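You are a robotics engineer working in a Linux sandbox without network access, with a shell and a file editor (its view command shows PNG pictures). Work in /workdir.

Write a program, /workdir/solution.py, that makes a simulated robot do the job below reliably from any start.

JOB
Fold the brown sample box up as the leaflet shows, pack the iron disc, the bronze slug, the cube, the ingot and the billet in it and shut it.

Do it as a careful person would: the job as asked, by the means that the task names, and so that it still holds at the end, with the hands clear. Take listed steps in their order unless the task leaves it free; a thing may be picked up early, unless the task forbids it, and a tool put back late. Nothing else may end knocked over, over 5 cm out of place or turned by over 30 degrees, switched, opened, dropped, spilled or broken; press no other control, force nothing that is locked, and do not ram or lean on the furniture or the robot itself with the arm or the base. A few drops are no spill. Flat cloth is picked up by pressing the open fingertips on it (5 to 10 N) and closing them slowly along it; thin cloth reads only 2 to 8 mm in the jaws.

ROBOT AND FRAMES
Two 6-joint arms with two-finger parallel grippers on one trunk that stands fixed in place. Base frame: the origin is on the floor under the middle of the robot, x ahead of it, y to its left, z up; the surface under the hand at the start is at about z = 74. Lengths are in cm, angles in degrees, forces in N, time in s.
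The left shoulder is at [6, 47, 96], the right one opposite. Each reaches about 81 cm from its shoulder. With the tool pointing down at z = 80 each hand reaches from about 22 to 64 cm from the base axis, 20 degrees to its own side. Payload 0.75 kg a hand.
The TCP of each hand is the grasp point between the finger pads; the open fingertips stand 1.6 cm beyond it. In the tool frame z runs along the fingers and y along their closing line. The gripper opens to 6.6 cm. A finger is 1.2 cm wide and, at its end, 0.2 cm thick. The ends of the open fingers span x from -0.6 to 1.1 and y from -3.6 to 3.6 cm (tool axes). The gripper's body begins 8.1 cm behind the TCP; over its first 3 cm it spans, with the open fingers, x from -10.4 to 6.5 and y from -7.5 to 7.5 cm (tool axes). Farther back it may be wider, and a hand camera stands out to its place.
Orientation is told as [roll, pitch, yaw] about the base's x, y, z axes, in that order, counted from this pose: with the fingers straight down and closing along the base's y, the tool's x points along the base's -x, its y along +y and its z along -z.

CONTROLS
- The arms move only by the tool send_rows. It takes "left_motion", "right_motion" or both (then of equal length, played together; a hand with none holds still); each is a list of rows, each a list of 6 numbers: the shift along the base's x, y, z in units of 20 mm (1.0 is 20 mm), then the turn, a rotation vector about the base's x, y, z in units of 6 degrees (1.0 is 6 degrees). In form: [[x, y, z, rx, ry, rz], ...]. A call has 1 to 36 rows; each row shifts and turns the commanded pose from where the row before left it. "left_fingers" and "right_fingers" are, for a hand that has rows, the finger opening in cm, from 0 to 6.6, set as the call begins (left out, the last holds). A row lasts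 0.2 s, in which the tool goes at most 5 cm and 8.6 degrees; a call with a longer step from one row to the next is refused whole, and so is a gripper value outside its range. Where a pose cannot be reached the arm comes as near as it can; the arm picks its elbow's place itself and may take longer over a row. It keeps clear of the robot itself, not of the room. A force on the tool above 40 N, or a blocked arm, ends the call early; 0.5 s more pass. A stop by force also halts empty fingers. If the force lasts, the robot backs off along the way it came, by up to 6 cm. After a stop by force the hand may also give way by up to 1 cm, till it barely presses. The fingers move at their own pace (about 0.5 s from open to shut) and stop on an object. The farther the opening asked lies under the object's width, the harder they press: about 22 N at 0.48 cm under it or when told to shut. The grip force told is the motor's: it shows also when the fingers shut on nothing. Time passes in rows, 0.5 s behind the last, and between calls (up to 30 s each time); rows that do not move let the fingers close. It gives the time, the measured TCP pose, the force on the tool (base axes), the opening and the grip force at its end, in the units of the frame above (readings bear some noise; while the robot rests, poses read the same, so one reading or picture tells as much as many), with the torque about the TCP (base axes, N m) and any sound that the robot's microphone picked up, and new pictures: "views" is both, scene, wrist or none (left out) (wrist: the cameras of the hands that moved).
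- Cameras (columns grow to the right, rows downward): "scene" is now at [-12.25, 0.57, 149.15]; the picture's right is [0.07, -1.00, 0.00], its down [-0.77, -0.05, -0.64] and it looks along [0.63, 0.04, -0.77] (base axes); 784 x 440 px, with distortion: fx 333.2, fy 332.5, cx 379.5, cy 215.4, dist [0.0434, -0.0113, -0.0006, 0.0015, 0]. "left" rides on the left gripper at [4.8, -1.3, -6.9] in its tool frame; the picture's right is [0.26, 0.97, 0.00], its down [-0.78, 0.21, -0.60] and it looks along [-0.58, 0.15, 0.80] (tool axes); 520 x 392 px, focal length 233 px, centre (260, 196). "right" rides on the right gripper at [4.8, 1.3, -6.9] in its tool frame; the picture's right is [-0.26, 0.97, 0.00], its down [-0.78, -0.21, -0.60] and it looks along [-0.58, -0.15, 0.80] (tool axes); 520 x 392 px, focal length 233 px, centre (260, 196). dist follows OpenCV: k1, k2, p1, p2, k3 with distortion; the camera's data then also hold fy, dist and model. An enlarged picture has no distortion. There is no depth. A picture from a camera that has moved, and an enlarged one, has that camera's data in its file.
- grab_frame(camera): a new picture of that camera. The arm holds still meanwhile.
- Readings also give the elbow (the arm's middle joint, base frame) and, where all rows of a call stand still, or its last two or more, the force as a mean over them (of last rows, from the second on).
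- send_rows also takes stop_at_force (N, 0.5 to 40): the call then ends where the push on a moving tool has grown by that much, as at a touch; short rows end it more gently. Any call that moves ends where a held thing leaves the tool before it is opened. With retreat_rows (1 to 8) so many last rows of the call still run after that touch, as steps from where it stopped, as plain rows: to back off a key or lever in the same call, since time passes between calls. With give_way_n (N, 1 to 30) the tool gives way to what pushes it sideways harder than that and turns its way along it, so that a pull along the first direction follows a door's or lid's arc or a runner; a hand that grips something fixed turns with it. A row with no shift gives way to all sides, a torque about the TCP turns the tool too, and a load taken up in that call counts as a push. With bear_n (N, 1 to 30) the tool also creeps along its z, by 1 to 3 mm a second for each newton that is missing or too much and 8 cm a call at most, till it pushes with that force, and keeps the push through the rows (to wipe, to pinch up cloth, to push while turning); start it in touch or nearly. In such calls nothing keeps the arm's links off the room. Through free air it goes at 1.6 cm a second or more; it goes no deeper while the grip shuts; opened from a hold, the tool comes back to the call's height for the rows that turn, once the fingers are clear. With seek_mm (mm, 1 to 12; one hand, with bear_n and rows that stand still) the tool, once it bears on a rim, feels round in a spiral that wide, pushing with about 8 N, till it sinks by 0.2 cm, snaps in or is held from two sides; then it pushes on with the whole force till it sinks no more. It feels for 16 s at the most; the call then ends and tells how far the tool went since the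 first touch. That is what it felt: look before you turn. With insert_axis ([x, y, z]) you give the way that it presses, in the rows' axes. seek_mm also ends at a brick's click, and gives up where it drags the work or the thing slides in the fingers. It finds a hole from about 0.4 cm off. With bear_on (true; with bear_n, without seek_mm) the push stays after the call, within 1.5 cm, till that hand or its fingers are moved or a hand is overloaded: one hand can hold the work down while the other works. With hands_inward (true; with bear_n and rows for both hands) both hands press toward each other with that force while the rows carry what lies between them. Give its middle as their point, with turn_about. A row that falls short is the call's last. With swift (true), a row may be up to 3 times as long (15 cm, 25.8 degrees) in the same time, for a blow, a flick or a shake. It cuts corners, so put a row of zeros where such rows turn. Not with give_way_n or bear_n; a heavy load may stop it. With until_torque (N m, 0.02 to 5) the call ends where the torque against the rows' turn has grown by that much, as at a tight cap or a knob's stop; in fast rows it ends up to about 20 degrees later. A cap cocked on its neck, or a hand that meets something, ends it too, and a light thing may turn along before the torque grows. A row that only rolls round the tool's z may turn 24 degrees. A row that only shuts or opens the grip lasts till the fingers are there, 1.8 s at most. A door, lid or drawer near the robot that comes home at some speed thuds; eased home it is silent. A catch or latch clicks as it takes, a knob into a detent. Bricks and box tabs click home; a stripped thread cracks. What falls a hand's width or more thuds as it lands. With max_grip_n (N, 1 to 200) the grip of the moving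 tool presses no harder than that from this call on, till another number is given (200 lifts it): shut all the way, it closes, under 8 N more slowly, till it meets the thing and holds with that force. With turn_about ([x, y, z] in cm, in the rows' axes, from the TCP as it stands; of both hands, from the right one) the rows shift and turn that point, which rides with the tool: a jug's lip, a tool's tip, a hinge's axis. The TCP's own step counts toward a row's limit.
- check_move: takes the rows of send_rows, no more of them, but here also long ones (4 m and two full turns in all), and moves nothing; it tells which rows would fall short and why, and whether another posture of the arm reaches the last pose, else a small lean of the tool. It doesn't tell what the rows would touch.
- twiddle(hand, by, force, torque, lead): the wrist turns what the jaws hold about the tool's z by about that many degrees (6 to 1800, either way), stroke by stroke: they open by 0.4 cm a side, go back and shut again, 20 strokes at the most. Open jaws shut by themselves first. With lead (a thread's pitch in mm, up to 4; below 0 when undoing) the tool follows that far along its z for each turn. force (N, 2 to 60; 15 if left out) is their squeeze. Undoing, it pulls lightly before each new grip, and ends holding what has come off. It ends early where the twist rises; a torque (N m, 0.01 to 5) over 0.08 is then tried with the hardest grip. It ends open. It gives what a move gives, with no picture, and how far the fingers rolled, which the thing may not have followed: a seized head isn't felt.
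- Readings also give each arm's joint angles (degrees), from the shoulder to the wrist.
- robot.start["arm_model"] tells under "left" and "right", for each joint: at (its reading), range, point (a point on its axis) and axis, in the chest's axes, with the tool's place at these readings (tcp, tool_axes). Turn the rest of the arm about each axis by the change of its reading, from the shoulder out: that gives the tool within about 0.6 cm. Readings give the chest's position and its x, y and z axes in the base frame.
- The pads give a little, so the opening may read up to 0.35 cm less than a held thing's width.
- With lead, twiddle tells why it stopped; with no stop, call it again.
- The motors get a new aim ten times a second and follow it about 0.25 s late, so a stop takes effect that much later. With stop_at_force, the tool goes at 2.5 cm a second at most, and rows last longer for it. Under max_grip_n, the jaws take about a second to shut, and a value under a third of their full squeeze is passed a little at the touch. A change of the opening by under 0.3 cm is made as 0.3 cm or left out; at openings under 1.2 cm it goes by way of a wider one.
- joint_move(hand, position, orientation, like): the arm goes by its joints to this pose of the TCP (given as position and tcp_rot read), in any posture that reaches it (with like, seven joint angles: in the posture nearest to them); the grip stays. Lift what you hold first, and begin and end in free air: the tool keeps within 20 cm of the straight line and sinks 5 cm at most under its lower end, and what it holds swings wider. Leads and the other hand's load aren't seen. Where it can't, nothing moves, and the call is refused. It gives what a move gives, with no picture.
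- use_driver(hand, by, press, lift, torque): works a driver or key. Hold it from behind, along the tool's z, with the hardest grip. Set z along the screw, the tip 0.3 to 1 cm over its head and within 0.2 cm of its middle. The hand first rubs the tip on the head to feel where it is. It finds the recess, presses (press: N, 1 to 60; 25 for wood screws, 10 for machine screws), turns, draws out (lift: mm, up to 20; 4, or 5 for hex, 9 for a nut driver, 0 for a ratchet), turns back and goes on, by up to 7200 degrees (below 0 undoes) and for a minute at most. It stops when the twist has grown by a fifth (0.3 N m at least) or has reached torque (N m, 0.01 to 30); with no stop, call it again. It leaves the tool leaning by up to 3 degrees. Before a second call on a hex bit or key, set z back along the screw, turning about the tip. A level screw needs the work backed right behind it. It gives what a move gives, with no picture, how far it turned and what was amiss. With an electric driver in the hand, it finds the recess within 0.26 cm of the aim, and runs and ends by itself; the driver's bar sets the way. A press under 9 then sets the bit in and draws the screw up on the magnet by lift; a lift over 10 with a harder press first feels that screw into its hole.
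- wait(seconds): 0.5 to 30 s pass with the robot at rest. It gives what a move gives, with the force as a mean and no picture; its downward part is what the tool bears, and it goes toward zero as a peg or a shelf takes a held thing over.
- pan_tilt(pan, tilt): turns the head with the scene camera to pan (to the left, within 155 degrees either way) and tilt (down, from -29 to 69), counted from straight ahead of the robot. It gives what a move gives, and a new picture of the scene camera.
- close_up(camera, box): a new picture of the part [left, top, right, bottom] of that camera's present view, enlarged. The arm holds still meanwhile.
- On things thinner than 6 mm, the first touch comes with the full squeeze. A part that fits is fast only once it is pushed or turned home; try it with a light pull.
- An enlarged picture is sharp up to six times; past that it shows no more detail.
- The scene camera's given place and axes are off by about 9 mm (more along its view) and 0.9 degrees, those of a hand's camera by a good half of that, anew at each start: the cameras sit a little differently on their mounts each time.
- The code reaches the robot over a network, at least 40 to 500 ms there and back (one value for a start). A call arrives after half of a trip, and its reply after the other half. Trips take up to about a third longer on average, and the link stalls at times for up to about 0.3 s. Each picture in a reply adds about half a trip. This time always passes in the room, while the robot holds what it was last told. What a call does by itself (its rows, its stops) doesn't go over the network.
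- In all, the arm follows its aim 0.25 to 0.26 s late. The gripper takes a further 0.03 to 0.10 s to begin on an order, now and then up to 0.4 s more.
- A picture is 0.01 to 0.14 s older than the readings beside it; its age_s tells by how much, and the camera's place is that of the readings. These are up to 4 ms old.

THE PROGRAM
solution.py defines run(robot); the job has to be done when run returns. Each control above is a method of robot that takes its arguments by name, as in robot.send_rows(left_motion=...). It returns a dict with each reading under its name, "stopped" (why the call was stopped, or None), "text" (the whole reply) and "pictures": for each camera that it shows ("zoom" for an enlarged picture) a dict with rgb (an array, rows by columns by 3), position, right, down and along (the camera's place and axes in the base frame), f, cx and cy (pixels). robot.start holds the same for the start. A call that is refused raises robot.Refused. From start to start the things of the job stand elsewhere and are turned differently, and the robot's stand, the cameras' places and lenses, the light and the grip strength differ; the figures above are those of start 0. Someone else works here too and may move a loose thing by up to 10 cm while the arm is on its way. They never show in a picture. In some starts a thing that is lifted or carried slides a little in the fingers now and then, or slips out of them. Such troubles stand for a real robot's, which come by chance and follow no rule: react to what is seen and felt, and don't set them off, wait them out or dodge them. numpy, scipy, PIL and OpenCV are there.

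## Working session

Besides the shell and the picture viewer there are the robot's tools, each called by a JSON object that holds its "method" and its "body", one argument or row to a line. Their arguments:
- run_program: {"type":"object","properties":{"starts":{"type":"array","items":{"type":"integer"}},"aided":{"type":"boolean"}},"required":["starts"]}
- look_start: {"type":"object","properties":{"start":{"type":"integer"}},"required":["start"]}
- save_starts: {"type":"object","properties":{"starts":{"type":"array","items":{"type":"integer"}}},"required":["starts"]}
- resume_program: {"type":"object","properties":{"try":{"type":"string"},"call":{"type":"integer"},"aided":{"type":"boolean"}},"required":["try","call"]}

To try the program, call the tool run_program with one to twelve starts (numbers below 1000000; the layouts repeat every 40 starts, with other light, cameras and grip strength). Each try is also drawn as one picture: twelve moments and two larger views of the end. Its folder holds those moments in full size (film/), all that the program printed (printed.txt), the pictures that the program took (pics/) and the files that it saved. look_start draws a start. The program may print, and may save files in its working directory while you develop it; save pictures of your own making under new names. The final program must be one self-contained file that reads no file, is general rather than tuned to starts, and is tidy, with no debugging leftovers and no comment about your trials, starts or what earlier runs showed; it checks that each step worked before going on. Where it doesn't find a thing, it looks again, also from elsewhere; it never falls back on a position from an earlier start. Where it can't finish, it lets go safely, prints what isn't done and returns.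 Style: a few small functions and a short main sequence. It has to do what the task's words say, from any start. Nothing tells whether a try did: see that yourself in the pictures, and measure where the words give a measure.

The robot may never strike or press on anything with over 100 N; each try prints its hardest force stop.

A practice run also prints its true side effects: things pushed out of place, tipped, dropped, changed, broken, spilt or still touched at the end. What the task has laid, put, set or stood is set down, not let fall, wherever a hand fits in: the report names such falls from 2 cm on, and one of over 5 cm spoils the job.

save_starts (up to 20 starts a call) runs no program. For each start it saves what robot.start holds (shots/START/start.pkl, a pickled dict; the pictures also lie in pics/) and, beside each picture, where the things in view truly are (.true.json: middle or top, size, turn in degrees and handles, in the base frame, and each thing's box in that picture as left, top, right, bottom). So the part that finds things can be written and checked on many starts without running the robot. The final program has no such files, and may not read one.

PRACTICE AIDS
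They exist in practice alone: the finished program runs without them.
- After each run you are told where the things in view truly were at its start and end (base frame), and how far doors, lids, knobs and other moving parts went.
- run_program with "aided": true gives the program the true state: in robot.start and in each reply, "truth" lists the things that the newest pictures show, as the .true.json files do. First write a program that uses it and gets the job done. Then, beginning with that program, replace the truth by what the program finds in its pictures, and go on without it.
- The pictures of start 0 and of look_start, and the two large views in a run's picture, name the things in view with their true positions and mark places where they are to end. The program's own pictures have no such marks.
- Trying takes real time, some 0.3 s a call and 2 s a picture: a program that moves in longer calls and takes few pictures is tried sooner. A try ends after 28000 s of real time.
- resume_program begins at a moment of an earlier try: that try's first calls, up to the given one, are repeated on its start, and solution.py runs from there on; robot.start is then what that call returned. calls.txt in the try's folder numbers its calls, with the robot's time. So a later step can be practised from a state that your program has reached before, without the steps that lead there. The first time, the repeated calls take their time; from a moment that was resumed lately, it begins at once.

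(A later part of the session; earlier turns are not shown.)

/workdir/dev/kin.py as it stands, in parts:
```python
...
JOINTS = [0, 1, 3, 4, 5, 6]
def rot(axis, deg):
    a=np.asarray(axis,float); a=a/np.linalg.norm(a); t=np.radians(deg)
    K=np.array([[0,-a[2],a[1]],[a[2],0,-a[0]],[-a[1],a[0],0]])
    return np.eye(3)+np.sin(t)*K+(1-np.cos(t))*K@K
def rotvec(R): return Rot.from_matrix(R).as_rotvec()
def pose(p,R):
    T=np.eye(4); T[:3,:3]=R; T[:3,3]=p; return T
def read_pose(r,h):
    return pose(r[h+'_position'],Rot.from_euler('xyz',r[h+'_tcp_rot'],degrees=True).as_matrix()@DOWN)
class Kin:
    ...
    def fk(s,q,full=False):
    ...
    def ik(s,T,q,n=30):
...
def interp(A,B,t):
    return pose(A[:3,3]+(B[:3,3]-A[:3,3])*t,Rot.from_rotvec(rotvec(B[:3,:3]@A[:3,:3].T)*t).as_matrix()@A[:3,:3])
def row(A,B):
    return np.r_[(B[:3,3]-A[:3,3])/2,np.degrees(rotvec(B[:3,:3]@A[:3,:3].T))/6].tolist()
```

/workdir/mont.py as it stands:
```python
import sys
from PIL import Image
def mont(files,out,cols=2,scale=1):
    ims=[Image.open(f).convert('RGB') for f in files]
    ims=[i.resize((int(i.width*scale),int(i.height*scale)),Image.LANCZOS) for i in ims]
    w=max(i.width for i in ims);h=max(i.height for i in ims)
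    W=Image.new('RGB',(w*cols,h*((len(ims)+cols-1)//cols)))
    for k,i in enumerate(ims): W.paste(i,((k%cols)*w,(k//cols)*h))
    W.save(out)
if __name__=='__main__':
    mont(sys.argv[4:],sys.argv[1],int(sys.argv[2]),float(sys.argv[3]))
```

{"method": "run_program", "body": {
  "starts": [0,5]
}}

```text
start 0: the program ran to its end; ended at 222 s after 150 calls; force stops 0; side effects: none; picture: runs/004_start0/film.png
truly, at the start (base frame, cm): brown sample box middle [40.3, -19.9, 74.1], turned -179.0 degrees; iron disc middle [47.8, 10.4, 75.9], turned -101.0 degrees; brown sample box inside top [40.3, -20.1, 74.3], turned -179.0 degrees; bronze slug middle [43.4, 18.3, 75.9], turned -94.0 degrees; cube middle [39.4, 10.2, 76.0], turned -87.0 degrees; ingot middle [35.0, 18.1, 75.9], turned -80.0 degrees; billet middle [31.0, 10.0, 75.9], turned -73.0 degrees; round robin board middle [39.2, 14.2, 74.5], turned -89.0 degrees; brown sample box inner wall middle [40.1, -4.4, 74.1], turned to 0.0 degrees (shut 90.0, open 0.0); brown sample box right side middle [28.9, -20.1, 74.1], turned to 0.0 degrees (shut 90.0, open 0.0); brown sample box right front ear middle [28.7, -9.4, 74.1], turned to -0.0 degrees (shut 90.0, open 0.0); brown sample box wall top middle [40.1, -6.9, 74.1], turned to -0.0 degrees (shut 90.0, open 0.0); brown sample box front wall middle [40.1, -9.5, 74.1], turned to -0.0 degrees (shut 90.0, open 0.0); brown sample box right back ear middle [29.0, -30.5, 74.1], turned to 0.0 degrees (shut 90.0, open 0.0); brown sample box back wall middle [40.4, -30.4, 74.1], turned to -0.0 degrees (shut 90.0, open 0.0); brown sample box left side middle [51.7, -19.8, 74.1], turned to 0.0 degrees (shut 90.0, open 0.0)
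truly, at the end (base frame, cm): brown sample box middle [40.3, -19.9, 74.1], turned -179.0 degrees; iron disc middle [47.8, 10.4, 75.9], turned -101.0 degrees; brown sample box inside top [40.3, -20.1, 74.3], turned -179.0 degrees; bronze slug middle [43.4, 18.3, 75.9], turned -94.0 degrees; cube middle [39.4, 10.2, 76.0], turned -87.0 degrees; ingot middle [35.0, 18.1, 75.9], turned -80.0 degrees; billet middle [31.0, 10.0, 75.9], turned -73.0 degrees; brown sample box right side middle [28.9, -20.1, 74.1], turned to 0.0 degrees (shut 90.0, open 0.0); brown sample box right back ear middle [29.0, -30.5, 74.1], turned to 0.0 degrees (shut 90.0, open 0.0); brown sample box back wall middle [40.4, -30.4, 74.1], turned to -0.0 degrees (shut 90.0, open 0.0); round robin board middle [39.2, 14.2, 74.5], turned -89.0 degrees; brown sample box front wall middle [40.1, -9.5, 74.1], turned to -0.0 degrees (shut 90.0, open 0.0); brown sample box right front ear middle [28.7, -9.4, 74.1], turned to -0.0 degrees (shut 90.0, open 0.0); brown sample box wall top middle [40.1, -6.9, 74.1], turned to -0.0 degrees (shut 90.0, open 0.0); brown sample box left side middle [51.7, -19.8, 74.1], turned to 0.0 degrees (shut 90.0, open 0.0); brown sample box right lid wing middle [30.1, -40.7, 74.1], turned to 0.0 degrees (shut 90.0, open 0.0)
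truly, parts that move: brown sample box inner wall turns from 90 (shut) to 0 (open) degrees: 0 at the start, 0 to 0 on the way, 0 at the end; brown sample box right side turns from 90 (shut) to 0 (open) degrees: 0 at the start, 0 to 0 on the way, 0 at the end; brown sample box right front ear turns from 90 (shut) to 0 (open) degrees: -0 at the start, -0 to -0 on the way, -0 at the end; brown sample box wall top turns from 90 (shut) to 0 (open) degrees: -0 at the start, -0 to -0 on the way, -0 at the end; brown sample box front wall turns from 90 (shut) to 0 (open) degrees: -0 at the start, -0 to -0 on the way, -0 at the end; brown sample box right back ear turns from 90 (shut) to 0 (open) degrees: 0 at the start, 0 to 0 on the way, 0 at the end; brown sample box back wall turns from 90 (shut) to 0 (open) degrees: -0 at the start, -0 to -0 on the way, -0 at the end; brown sample box left side turns from 90 (shut) to 0 (open) degrees: 0 at the start, 0 to 0 on the way, 0 at the end

start 5: the program ran to its end; ended at 239 s after 150 calls; force stops 0; side effects: none; picture: runs/004_start5/film.png
truly, at the start (base frame, cm): brown sample box middle [41.2, -35.2, 74.1], turned -153.0 degrees; iron disc middle [36.9, -1.8, 75.9], turned 132.0 degrees; brown sample box inside top [41.3, -35.3, 74.3], turned -153.0 degrees; bronze slug middle [45.8, -3.1, 75.9], turned 139.0 degrees; cube middle [41.8, 5.0, 76.0], turned 146.0 degrees; ingot middle [50.7, 3.7, 75.9], turned 153.0 degrees; billet middle [46.7, 11.8, 75.9], turned 160.0 degrees; brown sample box front wall middle [36.5, -25.9, 74.1], turned to -0.0 degrees (shut 90.0, open 0.0); brown sample box wall top middle [35.3, -23.6, 74.1], turned to -0.0 degrees (shut 90.0, open 0.0); brown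 sample box inner wall middle [34.2, -21.3, 74.1], turned to 0.0 degrees (shut 90.0, open 0.0); brown sample box left front ear middle [46.6, -20.5, 74.1], turned to -0.0 degrees (shut 90.0, open 0.0); brown sample box left side middle [51.4, -30.0, 74.1], turned to 0.0 degrees (shut 90.0, open 0.0); brown sample box right front ear middle [26.2, -30.8, 74.1], turned to -0.0 degrees (shut 90.0, open 0.0); round robin board middle [45.1, 2.7, 74.5], turned 144.0 degrees; brown sample box right side middle [31.0, -40.3, 74.1], turned to 0.0 degrees (shut 90.0, open 0.0); brown sample box back wall middle [45.9, -44.5, 74.1], turned to -0.0 degrees (shut 90.0, open 0.0)
truly, at the end (base frame, cm): brown sample box middle [41.2, -35.2, 74.1], turned -153.0 degrees; iron disc middle [36.9, -1.8, 75.9], turned 132.0 degrees; brown sample box inside top [41.3, -35.3, 74.3], turned -153.0 degrees; bronze slug middle [45.8, -3.1, 75.9], turned 139.0 degrees; cube middle [41.8, 5.0, 76.0], turned 146.0 degrees; ingot middle [50.7, 3.7, 75.9], turned 153.0 degrees; billet middle [46.7, 11.8, 75.9], turned 160.0 degrees; brown sample box wall top middle [35.3, -23.6, 74.1], turned to -0.0 degrees (shut 90.0, open 0.0); brown sample box inner wall middle [34.2, -21.3, 74.1], turned to 0.0 degrees (shut 90.0, open 0.0); brown sample box front wall middle [36.5, -25.9, 74.1], turned to -0.0 degrees (shut 90.0, open 0.0); brown sample box left front ear middle [46.6, -20.5, 74.1], turned to -0.0 degrees (shut 90.0, open 0.0); brown sample box right front ear middle [26.2, -30.8, 74.1], turned to -0.0 degrees (shut 90.0, open 0.0); brown sample box left side middle [51.4, -30.0, 74.1], turned to 0.0 degrees (shut 90.0, open 0.0); brown sample box right side middle [31.0, -40.3, 74.1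], turned to 0.0 degrees (shut 90.0, open 0.0); brown sample box back wall middle [45.9, -44.5, 74.1], turned to -0.0 degrees (shut 90.0, open 0.0); brown sample box right back ear middle [35.8, -49.6, 74.1], turned to 0.0 degrees (shut 90.0, open 0.0)
truly, parts that move: brown sample box front wall turns from 90 (shut) to 0 (open) degrees: -0 at the start, -0 to -0 on the way, -0 at the end; brown sample box wall top turns from 90 (shut) to 0 (open) degrees: -0 at the start, -0 to -0 on the way, -0 at the end; brown sample box inner wall turns from 90 (shut) to 0 (open) degrees: 0 at the start, 0 to 0 on the way, 0 at the end; brown sample box left front ear turns from 90 (shut) to 0 (open) degrees: -0 at the start, -0 to -0 on the way, -0 at the end; brown sample box left side turns from 90 (shut) to 0 (open) degrees: 0 at the start, 0 to 0 on the way, 0 at the end; brown sample box right front ear turns from 90 (shut) to 0 (open) degrees: -0 at the start, -0 to -0 on the way, -0 at the end; brown sample box right side turns from 90 (shut) to 0 (open) degrees: 0 at the start, 0 to 0 on the way, 0 at the end; brown sample box back wall turns from 90 (shut) to 0 (open) degrees: -0 at the start, -0 to -0 on the way, -0 at the end
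```

```bash
cd /workdir; python3 -c "import matplotlib; print(matplotlib.__version__)"; cat > dev/plot.py <<'E'
import numpy as np,cv2
def scatter(panels,out,cols=3,w=420,h=300):
    rows=(len(panels)+cols-1)//cols; im=np.full((rows*h,cols*w,3),255,np.uint8)
    C=[(200,0,0),(0,0,220),(0,150,0),(0,140,255),(150,0,150),(90,90,90)]
    for k,(title,sets) in enumerate(panels):
        ox,oy=(k%cols)*w,(k//cols)*h
        X=np.concatenate([s[0] for s in sets]);Y=np.concatenate([s[1] for s in sets])
        x0,x1,y0,y1=X.min(),X.max()+1e-9,Y.min(),Y.max()+1e-9
        f=lambda x,y:(int(ox+40+(x-x0)/(x1-x0)*(w-50)),int(oy+h-20-(y-y0)/(y1-y0)*(h-45)))
        if y0<0<y1: cv2.line(im,f(x0,0),f(x1,0),(200,200,200))
        if x0<0<x1: cv2.line(im,f(0,y0),f(0,y1),(200,200,200))
        for s,c in zip(sets,C):
            for x,y in zip(*s): cv2.circle(im,f(x,y),2,c,-1)
        for t,p in((title,(ox+60,oy+14)),('%.2f'%y1,(ox,oy+28)),('%.2f'%y0,(ox,oy+h-22)),('%.1f'%x0,(ox+30,oy+h-4)),('%.1f'%x1,(ox+w-45,oy+h-4))):
            cv2.putText(im,t,p,0,0.42,(0,0,0),1,cv2.LINE_AA)
    cv2.imwrite(out,im)
E
cat > dev/an1.py <<'E'
import sys,pickle; sys.path.insert(0,'dev')
from kin import *; from plot import scatter
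np.set_printoptions(precision=2,suppress=True,linewidth=150)
D={}
for run in ('004_start0','004_start5'):
    st,log=pickle.load(open(f'runs/{run}/log.pkl','rb'))
    for h in('left','right'):
        K=Kin(st,h); qp=K.q0; rows=[];fe=[]
        for cmd,r,n in log:
            q=np.array(r[h+'_joint angles'])[JOINTS]
            T=read_pose(r,h); qm,_=K.ik(T,q); qc,e=K.ik(cmd[h],q); _,J,P=K.fk(qm,True)
            fe.append(qm-q)
            g=[np.dot(np.cross(K.ax[1]*0+J[3:,j],(P[4]-P[j])),[0,0,1]) for j in range(6)]
            tau=J.T@np.r_[r[h+'_ft_force'],np.array(r[h+'_torque'])*100]/100
            rows.append(np.r_[qm-qp,qc-qm,g,tau,e]); qp=qm
        print(run,h,'fk err',np.std(fe,0),np.mean(fe,0))
        D[run,h]=np.array(rows)
pan=[]
for j in range(6): pan.append((f'j{j} err vs move',[(np.clip(d[:,j],-6,6),np.clip(d[:,6+j],-3,3)) for d in D.values()]))
for j in (1,2,4): pan.append((f'j{j} err vs lever',[(d[:,12+j],np.clip(d[:,6+j],-3,3)) for d in D.values()]))
for j in range(6): pan.append((f'j{j} tau vs err',[(np.clip(d[:,6+j],-3,3),d[:,18+j]) for d in D.values()]))
scatter(pan,'pics/a.png')
E
python3 dev/an1.py
```

```text
004_start0 left fk err [0.04 0.04 0.05 0.05 0.05 0.06] [ 0.01  0.01  0.01  0.   -0.03 -0.  ]
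004_start0 right fk err [0.04 0.04 0.05 0.07 0.05 0.08] [ 0.    0.    0.03 -0.   -0.03  0.01]
004_start5 left fk err [0.04 0.04 0.05 0.05 0.05 0.06] [ 0.    0.01 -0.02  0.    0.01 -0.  ]
004_start5 right fk err [0.04 0.04 0.05 0.07 0.05 0.08] [-0.01 -0.02  0.01  0.01 -0.01 -0.02]Traceback (most recent call last):
  File "<string>", line 1, in <module>
    import matplotlib; print(matplotlib.__version__)
    ^^^^^^^^^^^^^^^^^
ModuleNotFoundError: No module named 'matplotlib'
```

View /workdir/pics/a.png

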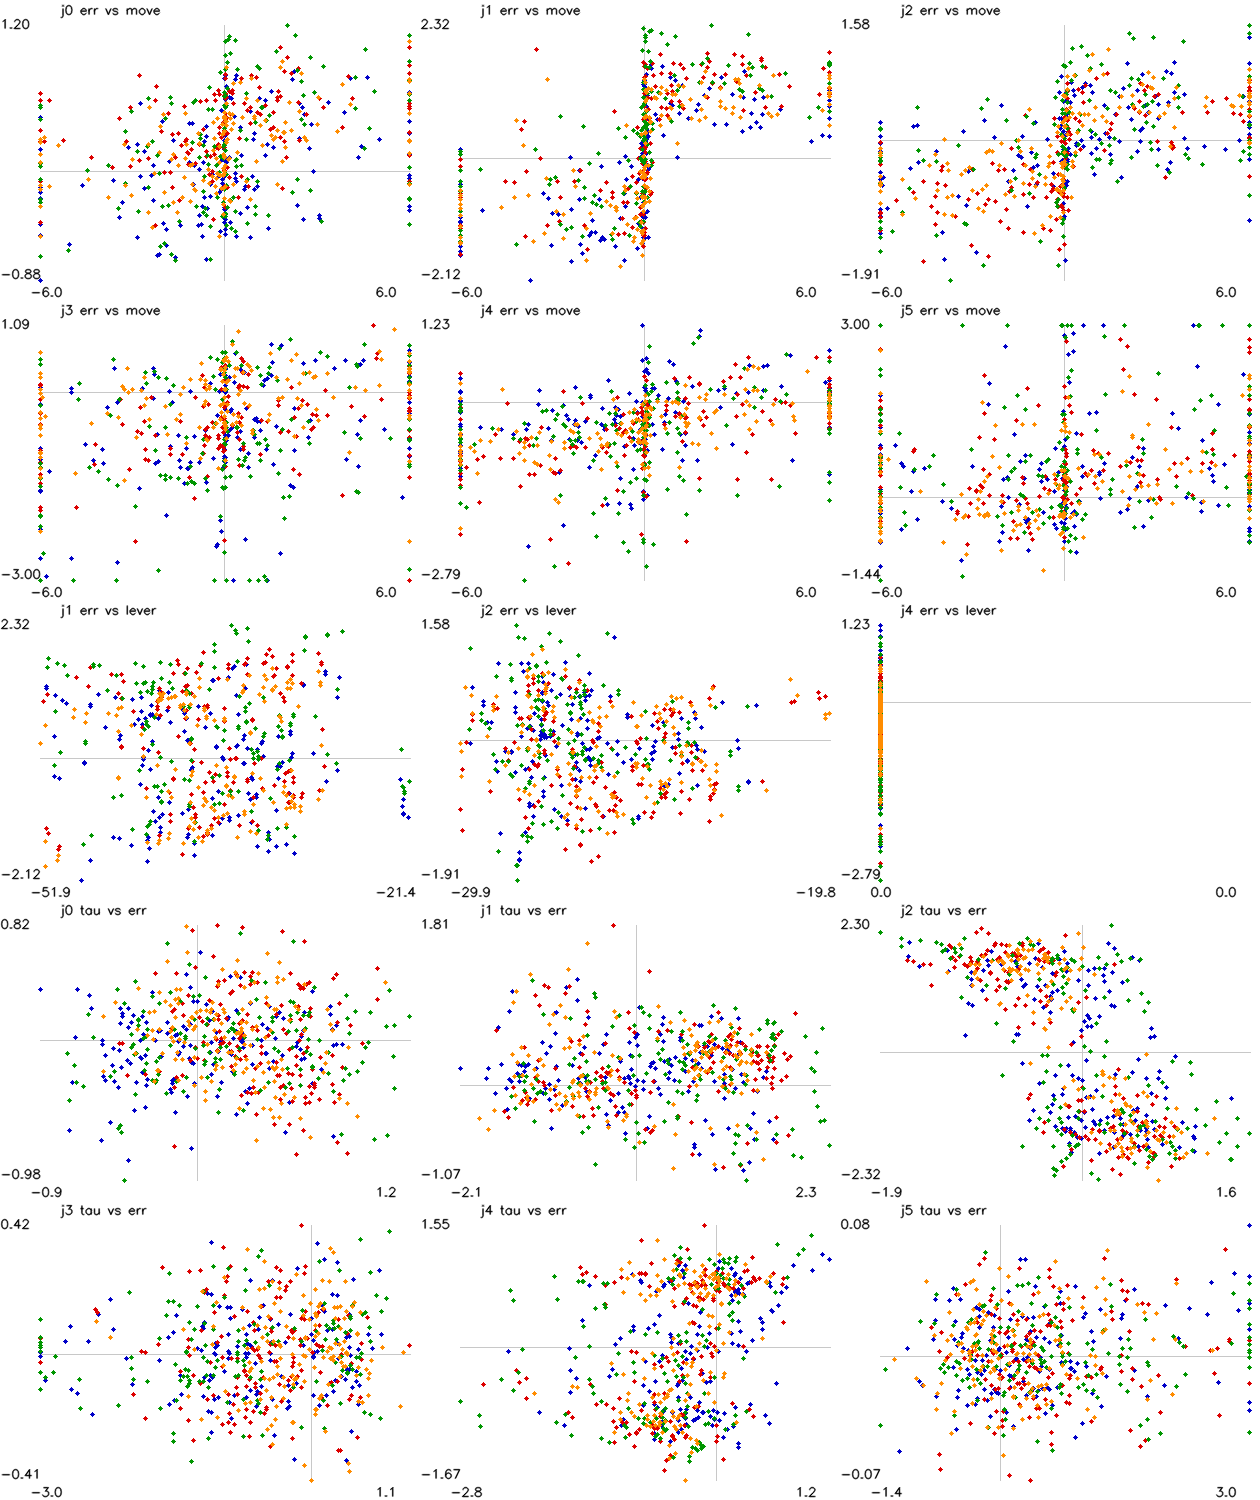

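```bash
cd /workdir && cat > dev/an2.py <<'E'
import sys,pickle; sys.path.insert(0,'dev')
from kin import *; from plot import scatter
np.set_printoptions(precision=2,suppress=True,linewidth=150)
pan=[]
for run,h in (('004_start0','left'),('004_start0','right'),('004_start5','left'),('004_start5','right')):
    st,log=pickle.load(open(f'runs/{run}/log.pkl','rb'))
    E=np.array([np.r_[cmd[h][:3,3]-read_pose(r,h)[:3,3],np.degrees(rotvec(cmd[h][:3,:3]@read_pose(r,h)[:3,:3].T))] for cmd,r,n in log])
    t=np.arange(len(E))
    pan.append((run+h+' pos',[(t,E[:,i]) for i in range(3)])); pan.append((run+h+' rot',[(t,E[:,i]) for i in range(3,6)]))
scatter(pan,'pics/a.png',cols=2,w=600,h=220)
st,log=pickle.load(open(f'runs/004_start0/log.pkl','rb'));h='right';K=Kin(st,h);qp=K.q0
for cmd,r,n in log[:24]:
    q=np.array(r[h+'_joint angles'])[JOINTS]
    qm,_=K.ik(read_pose(r,h),q); qc,e=K.ik(cmd[h],q)
    print(n,r['time_s'],qm-qp,qc-qm,r['stopped']); qp=qm
print(log[5][1]['text'])
E
python3 dev/an2.py
```

```text
9 2.5 [-29.56   4.7   24.23  29.8  -32.23 -46.68] [ 0.24  1.25 -0.49 -0.28 -0.07  0.06] None
3 3.8 [-0.2   0.89 -0.16 -0.06  3.37 -0.65] [ 0.22  1.16 -1.5  -0.64  0.72  0.15] None
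5 5.5 [-4.32  4.42 -4.2   4.09  4.23 -6.77] [ 0.11  0.9  -1.16 -0.21  0.06 -0.18] None
3 6.7 [-1.41  0.02  0.49  0.54 -0.04 -0.84] [ 0.21  0.1  -0.13 -0.39 -0.37  0.01] None
3 8.0 [-1.51 -0.04  0.29 -0.06 -0.97 -1.39] [ 0.31 -1.35 -0.36 -0.93 -0.35  0.35] None
1 8.8 [-0.03 -0.01  0.01 -0.    0.01 -0.02] [ 0.33 -1.34 -0.37 -0.93 -0.36  0.37] None
5 10.5 [  4.02  -7.76  -1.73 -19.37  16.41 -17.71] [ 0.77 -1.68 -0.11 -1.36 -0.41 -0.  ] None
3 11.8 [-0.03 -3.89  2.24 -0.69 -2.92  1.24] [ 0.4  -1.37  0.44 -0.97 -0.88  0.47] None
4 13.3 [-0.59  0.48 -1.79  0.61  1.33  4.79] [ 0.58  0.66 -0.7  -0.91 -0.46  0.84] None
3 14.5 [ 0.54 -0.41 -0.23  0.42 -1.18  3.98] [ 0.76 -1.21  0.06 -0.64 -0.68  0.68] None
3 15.8 [ 0.05 -0.86  2.2   0.48 -3.38 -2.44] [ 0.61 -1.33  0.49 -0.74 -0.98  0.4 ] None
1 16.7 [ 0.01 -0.03  0.06  0.   -0.03  0.  ] [ 0.6  -1.3   0.43 -0.74 -0.95  0.4 ] None
6 18.5 [23.51 12.7  -0.68 -8.33  3.02  8.14] [ 0.8   1.2  -1.2  -1.04  0.14  0.62] None
3 19.9 [-1.61  0.22  3.49  1.19 -4.08 -3.07] [ 0.11 -0.59 -0.12 -0.44 -0.61 -0.1 ] None
3 21.2 [-0.3   0.52 -0.11 -2.59 -0.05 -2.65] [ 0.58  0.87 -0.89 -1.08 -0.82  0.49] None
4 22.6 [-0.69  0.72 -1.74  2.81  3.48 -2.44] [ 0.34  0.74 -0.64 -0.58 -0.5   0.02] None
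3 24.0 [ 3.07  1.13 -0.18 -0.68  1.34  0.72] [ 0.6   0.98 -0.71 -0.85 -0.23  0.38] None
1 24.9 [-0.02  0.13  0.07 -0.03  0.13 -0.06] [ 0.62  0.85 -0.78 -0.82 -0.36  0.44] None
14 28.4 [-12.04  -1.    -9.84 -13.63  12.78  92.19] [-0.42  0.82 -1.06  0.13  0.18  0.28] None
5 30.0 [-2.26  2.25 -1.82  4.91  0.95 -1.18] [-0.44  1.45 -1.21  0.55  0.38 -0.52] None
4 31.5 [ 0.77  0.22  0.14  0.02 -1.25  0.96] [-0.12  1.04  0.02  0.22 -0.42  0.23] None
2 32.7 [-0.36  0.72 -0.22 -0.73 -0.25  3.1 ] [-0.39  1.12 -0.91  0.28 -0.17 -0.04] None
3 33.9 [ 1.86  0.    1.28 -0.13  1.45  4.13] [-0.14  0.2  -0.13  0.4   0.4   0.02] None
1 34.8 [ 0.    0.01  0.04 -0.01  0.05  0.  ] [-0.14  0.19 -0.17  0.41  0.35  0.02] None
time_s: 8.8
left_position: [32.99, 31.42, 87.39]
left_tcp_rot: [9.5, -1.6, -10.8]
left_ft_force: [2.2, -2.1, -1.0]
left_mean force: [2.52, -2.25, -1.59]
left_torque: [0.13, 0.07, 0.01]
left_gripper_width: 6.61
left_finger_force: 0.1
left_joint angles: [35.9, 4.3, 0.0, 123.5, -11.3, 55.4, 31.9]
left_elbow: [12.61, 42.2, 125.49]
right_position: [43.95, -27.19, 92.06]
right_tcp_rot: [31.3, 5.7, 6.7]
right_ft_force: [5.1, 1.1, 0.0]
right_mean force: [5.23, 1.2, -0.54]
right_torque: [0.03, 0.14, 0.07]
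right_gripper_width: 6.61
right_finger_force: 0.1
right_joint angles: [13.4, 18.6, 0.0, 98.2, 34.3, 68.9, -6.1]
right_elbow: [20.79, -43.51, 122.5]
left joints allow a turn about the tool's z of: [200.0, -140.0]
right joints allow a turn about the tool's z of: [180.0, -170.0]
chest position: [0.0, 0.0, 96.01]
chest axes: [[1.0, 0.0, 0.0], [0.0, 1.0, 0.0], [0.0, 0.0, 1.0]]
head pan, tilt: [3.8, 50.5]
```

View /workdir/pics/a.png

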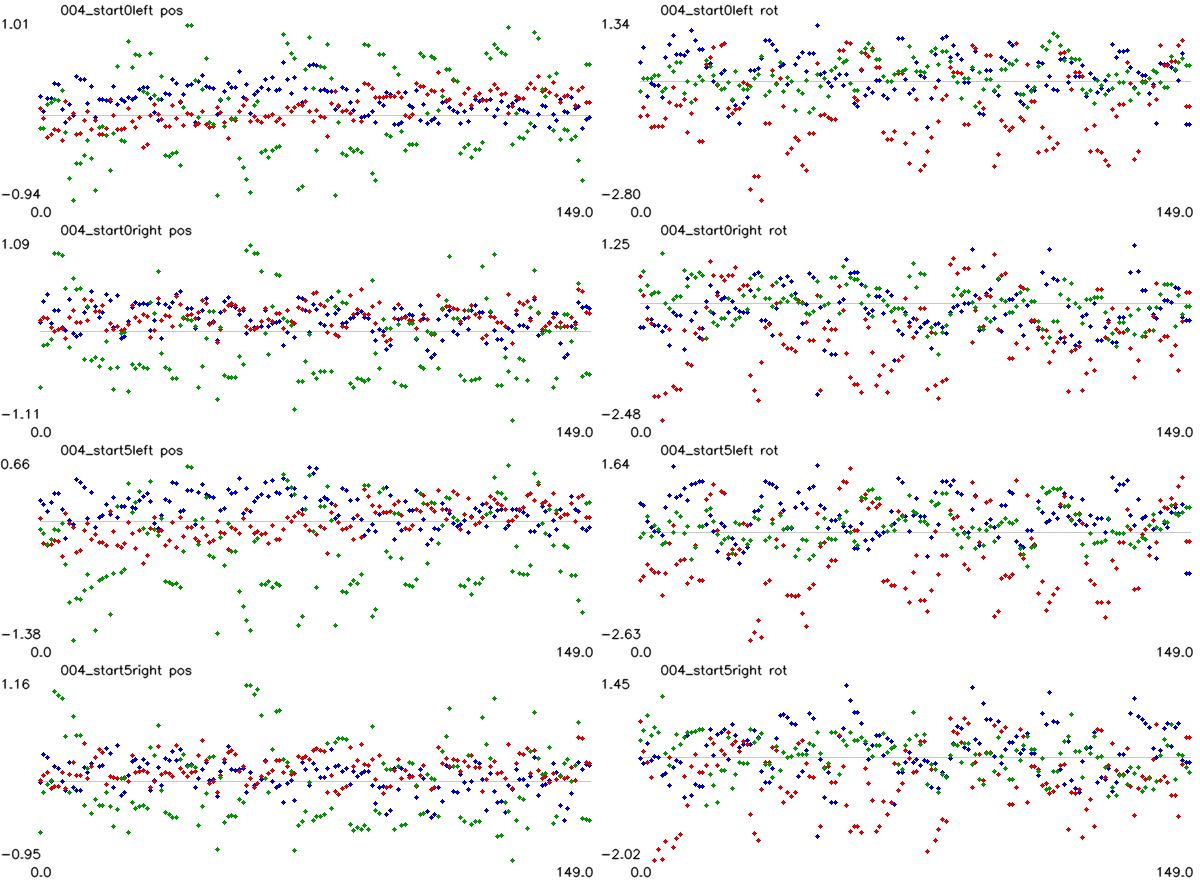

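```bash
cd /workdir && cat > dev/an3.py <<'E'
import sys,pickle; sys.path.insert(0,'dev')
from kin import *; from plot import scatter
np.set_printoptions(precision=3,suppress=True,linewidth=170)
pan=[]
for run in ('004_start0','004_start5'):
  for h in('left','right'):
    st,log=pickle.load(open(f'runs/{run}/log.pkl','rb'))
    K=Kin(st,h); qp=K.q0; A=[];b=[];jj=[];tt=[];QQ=[]
    for t,(cmd,r,n) in enumerate(log):
        q=np.array(r[h+'_joint angles'])[JOINTS]
        T=read_pose(r,h); qm,_=K.ik(T,q); qc,e=K.ik(cmd[h],q); _,J,P=K.fk(qm,True); Ji=np.linalg.inv(J)
        dq=qm-qp; qp=qm
        if t%6==0 or e>.05: continue
        lev=lambda j,p:np.cross(J[3:,j],p-P[j])[2]/30
        for j in range(6):
            if abs(dq[j])<0.6: continue
            f=np.zeros(6+6+6+6*4)
            f[j]=np.sign(dq[j]); f[6:12]=np.degrees(Ji[j])*[1,1,1,.01745,.01745,.01745]; f[12:18]=f[6:12]*(t/150)
            f[18+4*j]=lev(j,P[4]) if j in(1,2) else 0
            f[19+4*j]=lev(j,P[4]+T[:3,2]*10)-lev(j,P[4]); f[20+4*j]=lev(j,P[4]+T[:3,0]*10)-lev(j,P[4]); f[21+4*j]=lev(j,P[2]) if j==1 else 0
            A.append(f);b.append(qc[j]-qm[j]);jj.append(j);tt.append(t);QQ.append(qm[j])
    A=np.array(A);b=np.array(b);jj=np.array(jj);tt=np.array(tt);QQ=np.array(QQ)
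    x=np.linalg.solve(A.T@A+1e-3*np.eye(A.shape[1]),A.T@b); res=b-A@x
    print(run,h,'fric',x[:6],'\n off',x[6:12],'drift',x[12:18],'\n grav',x[18:].reshape(6,4)[1:].round(2).tolist(),'\n res',np.array([res[jj==j].std() for j in range(6)]))
    if run=='004_start0':
        for j in range(6): pan.append((f'{h} j{j} res vs q',[(QQ[jj==j],res[jj==j])]))
scatter(pan,'pics/a.png',cols=3,w=420,h=200)
E
python3 dev/an3.py
```

```text
004_start0 left fric [0.123 0.961 0.369 0.191 0.238 0.228] 
 off [ 0.784 -0.416 -0.493  0.497 -0.8    0.064] drift [-0.116  0.473  0.325  0.076 -0.254 -0.002] 
 grav [[1.2, 0.24, -0.54, -0.87], [-0.71, 2.23, 1.63, 0.0], [0.0, 0.04, 4.3, 0.0], [0.0, -1.88, 1.42, 0.0], [0.0, -0.01, -1.19, 0.0]] 
 res [0.382 0.281 0.25  0.297 0.468 0.698]
004_start0 right fric [0.146 1.017 0.53  0.285 0.329 0.262] 
 off [-0.011 -0.144 -0.976 -1.269  0.363  0.171] drift [-0.139 -0.038 -0.097  0.013 -0.182 -0.396] 
 grav [[0.09, 0.04, -1.91, 0.87], [1.47, -0.1, 2.06, 0.0], [0.0, 2.74, 3.31, 0.0], [0.0, 1.81, 0.94, 0.0], [0.0, 0.1, -0.67, 0.0]] 
 res [0.236 0.202 0.191 0.276 0.383 0.578]
004_start5 left fric [0.171 1.017 0.416 0.156 0.192 0.203] 
 off [ 0.943 -0.599 -0.778  0.51  -1.     0.05 ] drift [-0.085  0.568  0.266  0.481 -0.202  0.008] 
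 grav [[1.47, 0.36, -0.42, -1.33], [-0.84, 2.45, 2.06, 0.0], [0.0, -0.23, 5.35, 0.0], [0.0, -2.18, 1.94, 0.0], [0.0, -0.01, -1.15, 0.0]] 
 res [0.438 0.327 0.337 0.372 0.562 0.804]
004_start5 right fric [0.176 0.974 0.537 0.222 0.278 0.299] 
 off [-0.241 -0.248 -0.815 -1.16   0.794  0.353] drift [-0.126 -0.012 -0.004  0.347 -0.261 -0.499] 
 grav [[0.3, -0.21, -0.16, 0.78], [0.87, -0.48, -0.09, 0.0], [0.0, 3.86, 3.13, 0.0], [0.0, 0.87, 0.05, 0.0], [0.0, 0.02, -2.17, 0.0]] 
 res [0.238 0.161 0.188 0.357 0.251 0.557]
```

View /workdir/pics/a.png

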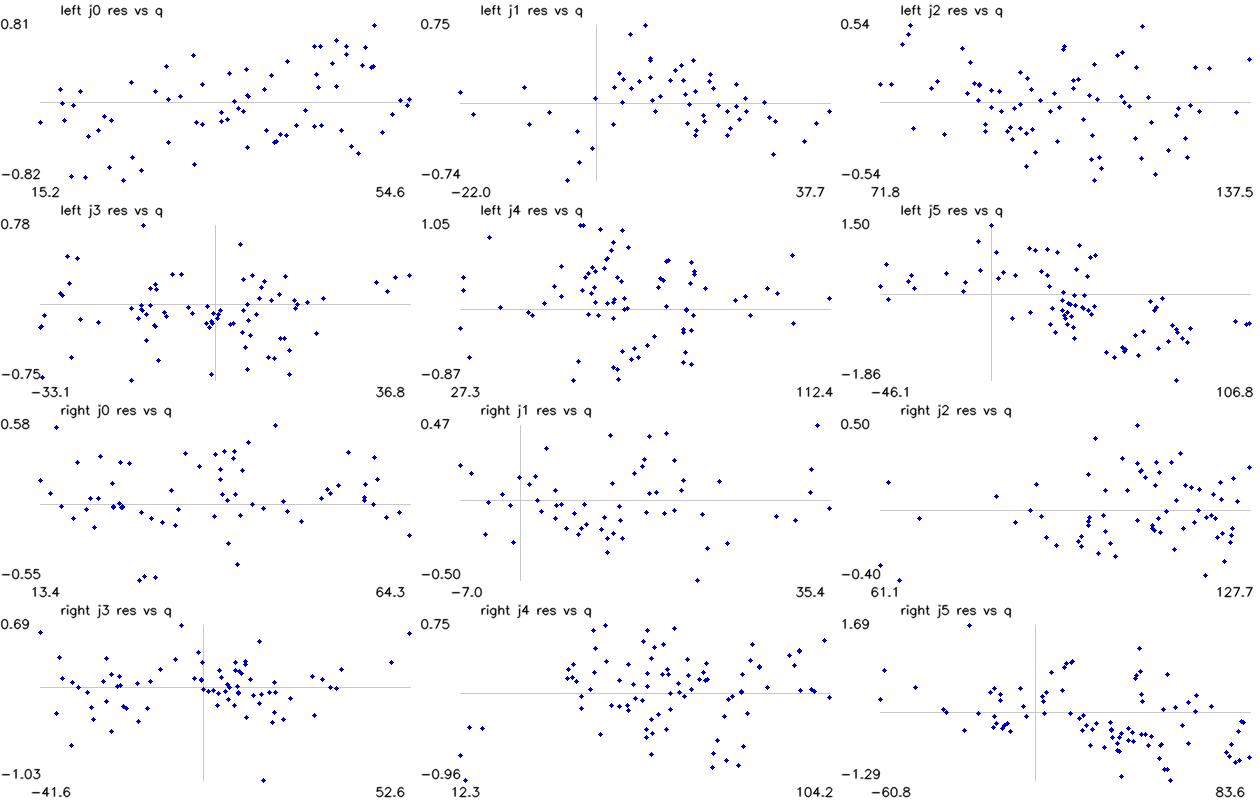

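```bash
cd /workdir && sed -i 's/f\[6:12\]=np.degrees(Ji\[j\])\*\[1,1,1,.01745,.01745,.01745\]/f[6:12]=np.r_[np.degrees(Ji[j,:3]),Ji[j,3:]@T[:3,:3]]/' dev/an3.py && python3 dev/an3.py
```

```text
004_start0 left fric [0.155 1.049 0.46  0.201 0.32  0.24 ] 
 off [ 0.046 -0.002 -0.845 -1.077  0.725 -0.019] drift [-0.215  0.446  0.126 -0.106  0.069 -0.035] 
 grav [[0.6, -0.59, -0.8, 0.28], [0.47, 0.38, 0.64, 0.0], [0.0, 1.89, -0.16, 0.0], [0.0, 0.57, -0.52, 0.0], [0.0, 0.0, -0.44, 0.0]] 
 res [0.105 0.188 0.178 0.163 0.173 0.219]
004_start0 right fric [0.183 0.995 0.521 0.258 0.303 0.242] 
 off [ 0.043  0.026 -0.807  0.943  0.559 -0.094] drift [-0.268 -0.065 -0.306  0.035  0.17   0.086] 
 grav [[0.62, 0.71, -0.53, 0.27], [0.6, -0.05, 0.11, 0.0], [0.0, 1.07, 0.11, 0.0], [0.0, 0.95, 0.49, 0.0], [0.0, -0.0, 0.32, 0.0]] 
 res [0.104 0.135 0.154 0.182 0.216 0.24 ]
004_start5 left fric [0.179 1.119 0.515 0.172 0.291 0.236] 
 off [ 0.084 -0.095 -1.199 -1.254  0.752  0.021] drift [-0.225  0.408  0.108 -0.246  0.134 -0.02 ] 
 grav [[0.78, -0.14, -0.44, 0.06], [0.43, 0.29, 0.47, 0.0], [0.0, 1.41, -0.01, 0.0], [0.0, 0.55, -0.15, 0.0], [0.0, 0.0, 0.12, 0.0]] 
 res [0.116 0.188 0.218 0.17  0.156 0.236]
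004_start5 right fric [0.203 0.976 0.54  0.183 0.283 0.283] 
 off [-0.109 -0.057 -0.632  0.416  0.877 -0.029] drift [-0.268 -0.028 -0.151 -0.023 -0.075  0.124] 
 grav [[0.35, 0.11, -0.35, 0.58], [0.52, -0.25, -0.12, 0.0], [0.0, 1.71, -0.53, 0.0], [0.0, 1.26, -0.23, 0.0], [0.0, 0.02, -0.42, 0.0]] 
 res [0.111 0.14  0.173 0.35  0.191 0.379]
```

```bash
cd /workdir
cat > dev/mot.py <<'E'
import pickle
from kin import *
np.set_printoptions(precision=2,suppress=True,linewidth=170)
SLACK=np.array([.18,1.03,.5,.2,.3,.25])
X,Y,Z=np.eye(3)
def shift(T,d): return pose(T[:3,3]+d,T[:3,:3])
def turn(T,point,axis,deg):
    R=rot(axis,deg); return pose(point+R@(T[:3,3]-point),R@T[:3,:3])
def gap(A,B): return np.linalg.norm(A[:3,3]-B[:3,3]),np.degrees(np.linalg.norm(rotvec(A[:3,:3]@B[:3,:3].T)))
def line(A,B,step=2.5):
    d,a=gap(A,B); n=max(1,int(np.ceil(max(d/step,a/min(6,4*step)))))
    return [interp(A,B,(i+1)/n) for i in range(n)]
class Hand:
    def __init__(s,r,h):
        s.h=h; s.kin=Kin(r,h); s.q=s.kin.q0.copy(); s.read(r); s.cmd=s.T.copy(); s.bias=np.zeros(6); s.side=np.zeros(6); s.aim=s.T.copy(); s.qa=s.q.copy()
    def read(s,r):
        s.T=read_pose(r,s.h); s.q,_=s.kin.ik(s.T,np.array(r[s.h+'_joint angles'])[JOINTS]); s.w=r[s.h+'_gripper_width']; s.F=np.array(r[s.h+'_ft_force'])
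    def rows(s,path):
        out=[]
        for T in path:
            q,e=s.kin.ik(T,s.qa)
            if e>0.3: print('unreachable',s.h,T[:3,3],round(e,1),q)
            s.side=np.clip(s.side+(q-s.qa)/0.15,-1,1); s.qa=q; s.aim=T
            C=s.kin.fk(q+s.bias+SLACK*s.side)
            out.append(row(s.cmd,C)); s.cmd=C
        return out
class Rig:
    def __init__(s,robot):
        s.robot=robot; s.r=robot.start; s.L=Hand(s.r,'left'); s.R=Hand(s.r,'right'); s.tr={}; s.note(s.r)
    def note(s,r):
        for t in r.get('truth',[]): s.tr[t['name'].replace('brown sample box','').strip() or 'box']=t
    def play(s,paths,fingers={},**kw):
        rows={h:h.rows(p) for h,p in paths.items()}; n=max(map(len,rows.values()))
        for i in range(0,n,36):
            a={h.h+'_motion':(r+[[0]*6]*n)[i:min(n,i+36)] for h,r in rows.items()}
            a.update({h.h+'_fingers':float(w) for h,w in fingers.items()})
            s.r=s.robot.send_rows(**a,**kw); s.note(s.r)
            if s.r['stopped']: print('STOP',s.r['stopped'])
            if 'sound' in s.r['text'] or 'click' in s.r['text']: print([l for l in s.r['text'].split('\n') if 'sound' in l or 'click' in l])
        s.L.read(s.r); s.R.read(s.r)
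    def go(s,h,T,w=None,step=2.5,learn=False,**kw):
        s.play({h:line(h.aim,T,step)},{} if w is None else {h:w},**kw)
        if learn:
            h.bias+=(h.qa-h.q)*(np.abs(h.side)>0.9)
    def boxT(s):
        b=s.tr['box']; a=s.tr.get('back wall',s.tr.get('front wall'))
        return pose([b['centre'][0],b['centre'][1],74],rot(Z,b['yaw']))
    def zoom(s,p,size=30,cam='scene'):
        c=s.robot.start['pictures']['scene'] if not hasattr(s,'cam') else s.cam
        d=np.array(p)-c['position']; z=d@c['along']; u=c['cx']+c['f']*(d@c['right'])/z; v=c['cy']+c['f']*(d@c['down'])/z; k=c['f']*size/z/2
        r=s.robot.close_up(camera='scene',box=[int(u-k),int(v-k*.56),int(u+k),int(v+k*.56)]); s.note(r); return r
    def ang(s,*names): return {n:s.tr[n]['now'] for n in names if n in s.tr}
    def log(s,tag,h,*names):
        print(tag,'t',s.r['time_s'],'err',h.T[:3,3]-h.aim[:3,3],np.degrees(rotvec(h.T[:3,:3]@h.aim[:3,:3].T)),'F',h.F,'w',h.w,'box',s.tr['box']['centre'],s.tr['box']['yaw'],s.tr['box'].get('tilt'),s.ang(*names))
def tool(p,z,y):
    z=np.asarray(z,float);z=z/np.linalg.norm(z); y=np.asarray(y,float); y=y-z*(y@z); y/=np.linalg.norm(y)
    return pose(p,np.column_stack([np.cross(y,z),y,z]))
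def tip_at(R,p,off=(0,0,1.6)):
    return pose(np.asarray(p,float)-R@np.asarray(off,float),R)
E
cat > solution.py <<'E'
import sys; sys.path.insert(0,'/workdir/dev')
from mot import *
def run(robot):
    g=Rig(robot); R=g.R; B=g.boxT()
    W=lambda *p:(B@np.r_[p,1])[:3]
    # single hand on the far ("left") side; tool y along box +x (inward), outer finger is -y
    Rt=tool([0,0,0],-Z,B[:3,0])[:3,:3]
    T=tip_at(Rt,W(-11.2,0,4))
    g.go(R,shift(T,8*Z),learn=True); g.go(R,T,learn=True); g.log('above',R)
    g.go(R,shift(T,-2.5*Z),learn=True,step=.7); g.log('above',R)
    T=shift(T,-4.2*Z); g.go(R,T,step=.5,views='wrist'); g.zoom(W(-10,0,2)); g.log('down',R,'left side')
    g.go(R,T,w=5.6,views='wrist'); g.zoom(W(-10,0,2)); g.log('close',R,'left side')
    piv=W(-11.2+2.8,0,0)
    for a,w in ((5,5.3),(10,5.1),(18,4.8),(26,4.4)):
        # inner finger stays at piv
        Tn=tip_at(rot(B[:3,1],a)@Rt,piv-0.2*Z,(0,w/2,1.6))
        g.go(R,Tn,w=w,step=.5); g.zoom(W(-10,0,2)); g.log(f'roll {a}',R,'left side')
    for w in (3.5,2.5,1.5,0.5):
        Tn=tip_at(rot(B[:3,1],26)@Rt,piv-0.2*Z,(0,w/2,1.6))
        g.go(R,Tn,w=w,step=.5); g.zoom(W(-10,0,2)); g.log(f'w {w}',R,'left side')
    g.go(R,R.aim,w=4); g.go(R,shift(R.aim,8*Z)); g.zoom(W(-10,0,2)); g.log('off',R,'left side')
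E
```

```text
(no output)
```

{"method": "run_program", "body": {
  "starts": [0],
  "aided": true
}}

```text
start 0: the program ran to its end; ended at 25 s after 26 calls; force stops 0; side effects: none; picture: runs/005_start0/film.png
truly, at the start (base frame, cm): brown sample box middle [40.3, -19.9, 74.1], turned -179.0 degrees; iron disc middle [47.8, 10.4, 75.9], turned -101.0 degrees; brown sample box inside top [40.3, -20.1, 74.3], turned -179.0 degrees; bronze slug middle [43.4, 18.3, 75.9], turned -94.0 degrees; cube middle [39.4, 10.2, 76.0], turned -87.0 degrees; ingot middle [35.0, 18.1, 75.9], turned -80.0 degrees; billet middle [31.0, 10.0, 75.9], turned -73.0 degrees; round robin board middle [39.2, 14.2, 74.5], turned -89.0 degrees; brown sample box inner wall middle [40.1, -4.4, 74.1], turned to 0.0 degrees (shut 90.0, open 0.0); brown sample box right side middle [28.9, -20.1, 74.1], turned to 0.0 degrees (shut 90.0, open 0.0); brown sample box right front ear middle [28.7, -9.4, 74.1], turned to -0.0 degrees (shut 90.0, open 0.0); brown sample box wall top middle [40.1, -6.9, 74.1], turned to -0.0 degrees (shut 90.0, open 0.0); brown sample box front wall middle [40.1, -9.5, 74.1], turned to -0.0 degrees (shut 90.0, open 0.0); brown sample box right back ear middle [29.0, -30.5, 74.1], turned to 0.0 degrees (shut 90.0, open 0.0); brown sample box back wall middle [40.4, -30.4, 74.1], turned to -0.0 degrees (shut 90.0, open 0.0); brown sample box left side middle [51.7, -19.8, 74.1], turned to 0.0 degrees (shut 90.0, open 0.0)
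truly, at the end (base frame, cm): brown sample box middle [38.9, -20.0, 74.2], turned -178.0 degrees; iron disc middle [47.8, 10.4, 75.9], turned -101.0 degrees; brown sample box inside top [38.9, -20.2, 74.3], turned -178.0 degrees; bronze slug middle [43.4, 18.3, 75.9], turned -94.0 degrees; cube middle [39.4, 10.2, 76.0], turned -87.0 degrees; ingot middle [35.0, 18.1, 75.9], turned -80.0 degrees; billet middle [31.0, 10.0, 75.9], turned -73.0 degrees; brown sample box left side middle [50.3, -19.6, 74.2], turned to 1.0 degrees (shut 90.0, open 0.0); brown sample box left back ear middle [50.7, -29.9, 74.2], turned to 0.0 degrees (shut 90.0, open 0.0); brown sample box left front ear middle [49.9, -8.9, 74.2], turned to 0.0 degrees (shut 90.0, open 0.0); brown sample box back wall middle [39.3, -30.5, 74.2], turned to -0.0 degrees (shut 90.0, open 0.0); brown sample box front wall middle [38.5, -9.6, 74.2], turned to 0.0 degrees (shut 90.0, open 0.0); brown sample box wall top middle [38.4, -7.0, 74.2], turned to -0.0 degrees (shut 90.0, open 0.0); brown sample box inner wall middle [38.3, -4.5, 74.2], turned to -0.0 degrees (shut 90.0, open 0.0); brown sample box left lid wing middle [50.2, -40.2, 74.2], turned to 0.0 degrees (shut 90.0, open 0.0); brown sample box right side middle [27.5, -20.5, 74.2], turned to 0.0 degrees (shut 90.0, open 0.0)
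truly, parts that move: brown sample box inner wall turns from 90 (shut) to 0 (open) degrees: 0 at the start, 0 to 0 on the way, -0 at the end; brown sample box right side turns from 90 (shut) to 0 (open) degrees: 0 at the start, 0 to 0 on the way, 0 at the end; brown sample box right front ear turns from 90 (shut) to 0 (open) degrees: -0 at the start, -0 to -0 on the way, -0 at the end; brown sample box wall top turns from 90 (shut) to 0 (open) degrees: -0 at the start, -0 to -0 on the way, -0 at the end; brown sample box front wall turns from 90 (shut) to 0 (open) degrees: -0 at the start, -0 to -0 on the way, 0 at the end; brown sample box right back ear turns from 90 (shut) to 0 (open) degrees: 0 at the start, 0 to 0 on the way, 0 at the end; brown sample box back wall turns from 90 (shut) to 0 (open) degrees: -0 at the start, -0 to -0 on the way, -0 at the end; brown sample box left side turns from 90 (shut) to 0 (open) degrees: 0 at the start, 0 to 1 on the way, 1 at the end
above t 5.3 err [-0.15  0.07  0.19] [ 0.79  0.51 -0.2 ] F [1.  0.7 2.3] w 6.61 box [40.3, -19.9, 74.1] -179.0 0 {}
above t 6.8 err [-0.28  0.15 -0.24] [ 0.59  0.71 -0.1 ] F [-1.1 -0.3  1.8] w 6.61 box [40.3, -19.9, 74.1] -179.0 0 {}
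down t 8.3 err [-0.07  0.31  0.3 ] [ 1.    0.21 -0.5 ] F [ 1.  -1.   8.4] w 6.61 box [40.3, -19.9, 74.1] -179.0 0 {'left side': 0.0}
close t 9.7 err [-0.13  0.37  0.3 ] [ 1.2   0.21 -0.6 ] F [ 1.   0.  12.3] w 5.74 box [40.6, -19.8, 74.1] -179.0 0 {'left side': 0.0}
roll 5 t 11.3 err [0.05 0.58 0.39] [ 1.19  0.42 -0.3 ] F [6.7 3.6 1.5] w 5.32 box [40.5, -19.8, 74.1] -179.0 0 {'left side': 1.0}
roll 10 t 12.8 err [-0.    0.7   0.48] [ 1.5   0.32 -0.5 ] F [7.9 3.7 0. ] w 4.98 box [40.5, -19.8, 74.1] -179.0 0 {'left side': 1.0}
roll 18 t 14.7 err [-0.07  0.94  0.62] [1.89 0.44 0.21] F [6.7 4.7 0.2] w 4.67 box [40.5, -19.8, 74.1] -179.0 0 {'left side': 1.0}
roll 26 t 16.4 err [-0.16  1.12  0.73] [2.69 0.56 0.41] F [5.6 4.9 1.5] w 4.33 box [40.5, -19.9, 74.1] -179.0 0 {'left side': 1.0}
w 3.5 t 18.1 err [-0.11  0.99  0.76] [2.49 0.35 0.31] F [6.1 4.3 0.8] w 3.46 box [40.5, -19.9, 74.1] -179.0 0 {'left side': 1.0}
w 2.5 t 19.4 err [-0.08  0.95  0.76] [2.39 0.26 0.8 ] F [5.4 3.9 1.4] w 2.39 box [40.4, -19.9, 74.1] -179.0 0 {'left side': 1.0}
w 1.5 t 20.7 err [-0.1   1.03  0.79] [2.29 0.45 0.71] F [6.6 3.9 0.7] w 1.44 box [40.4, -20.0, 74.1] -179.0 0 {'left side': 1.0}
w 0.5 t 22.0 err [-0.07  0.93  0.8 ] [2.69 0.36 0.61] F [6.  3.3 0. ] w 0.46 box [40.3, -20.0, 74.1] -179.0 0 {'left side': 1.0}
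off t 24.7 err [-0.31  0.9   0.12] [1.77 1.14 0.82] F [-0.7 -1.1 -3.4] w 3.95 box [38.9, -20.0, 74.2] -178.0 0 {'left side': 1.0}
```

```bash
cd /workdir && P=runs/005_start0/pics; ls $P/*.png | xargs -n1 basename | tr '\n' ' '; python3 mont.py pics/a.png 3 0.66 $(ls $P/*zoom.png | head -7) $P/*[1-9]_right.png
```

```text
000_left.png 000_right.png 000_scene.png 005_right.png 006_zoom.png 007_right.png 008_zoom.png 011_zoom.png 013_zoom.png 015_zoom.png 018_zoom.png 020_zoom.png 022_zoom.png 024_zoom.png 027_zoom.png 030_zoom.png 
```

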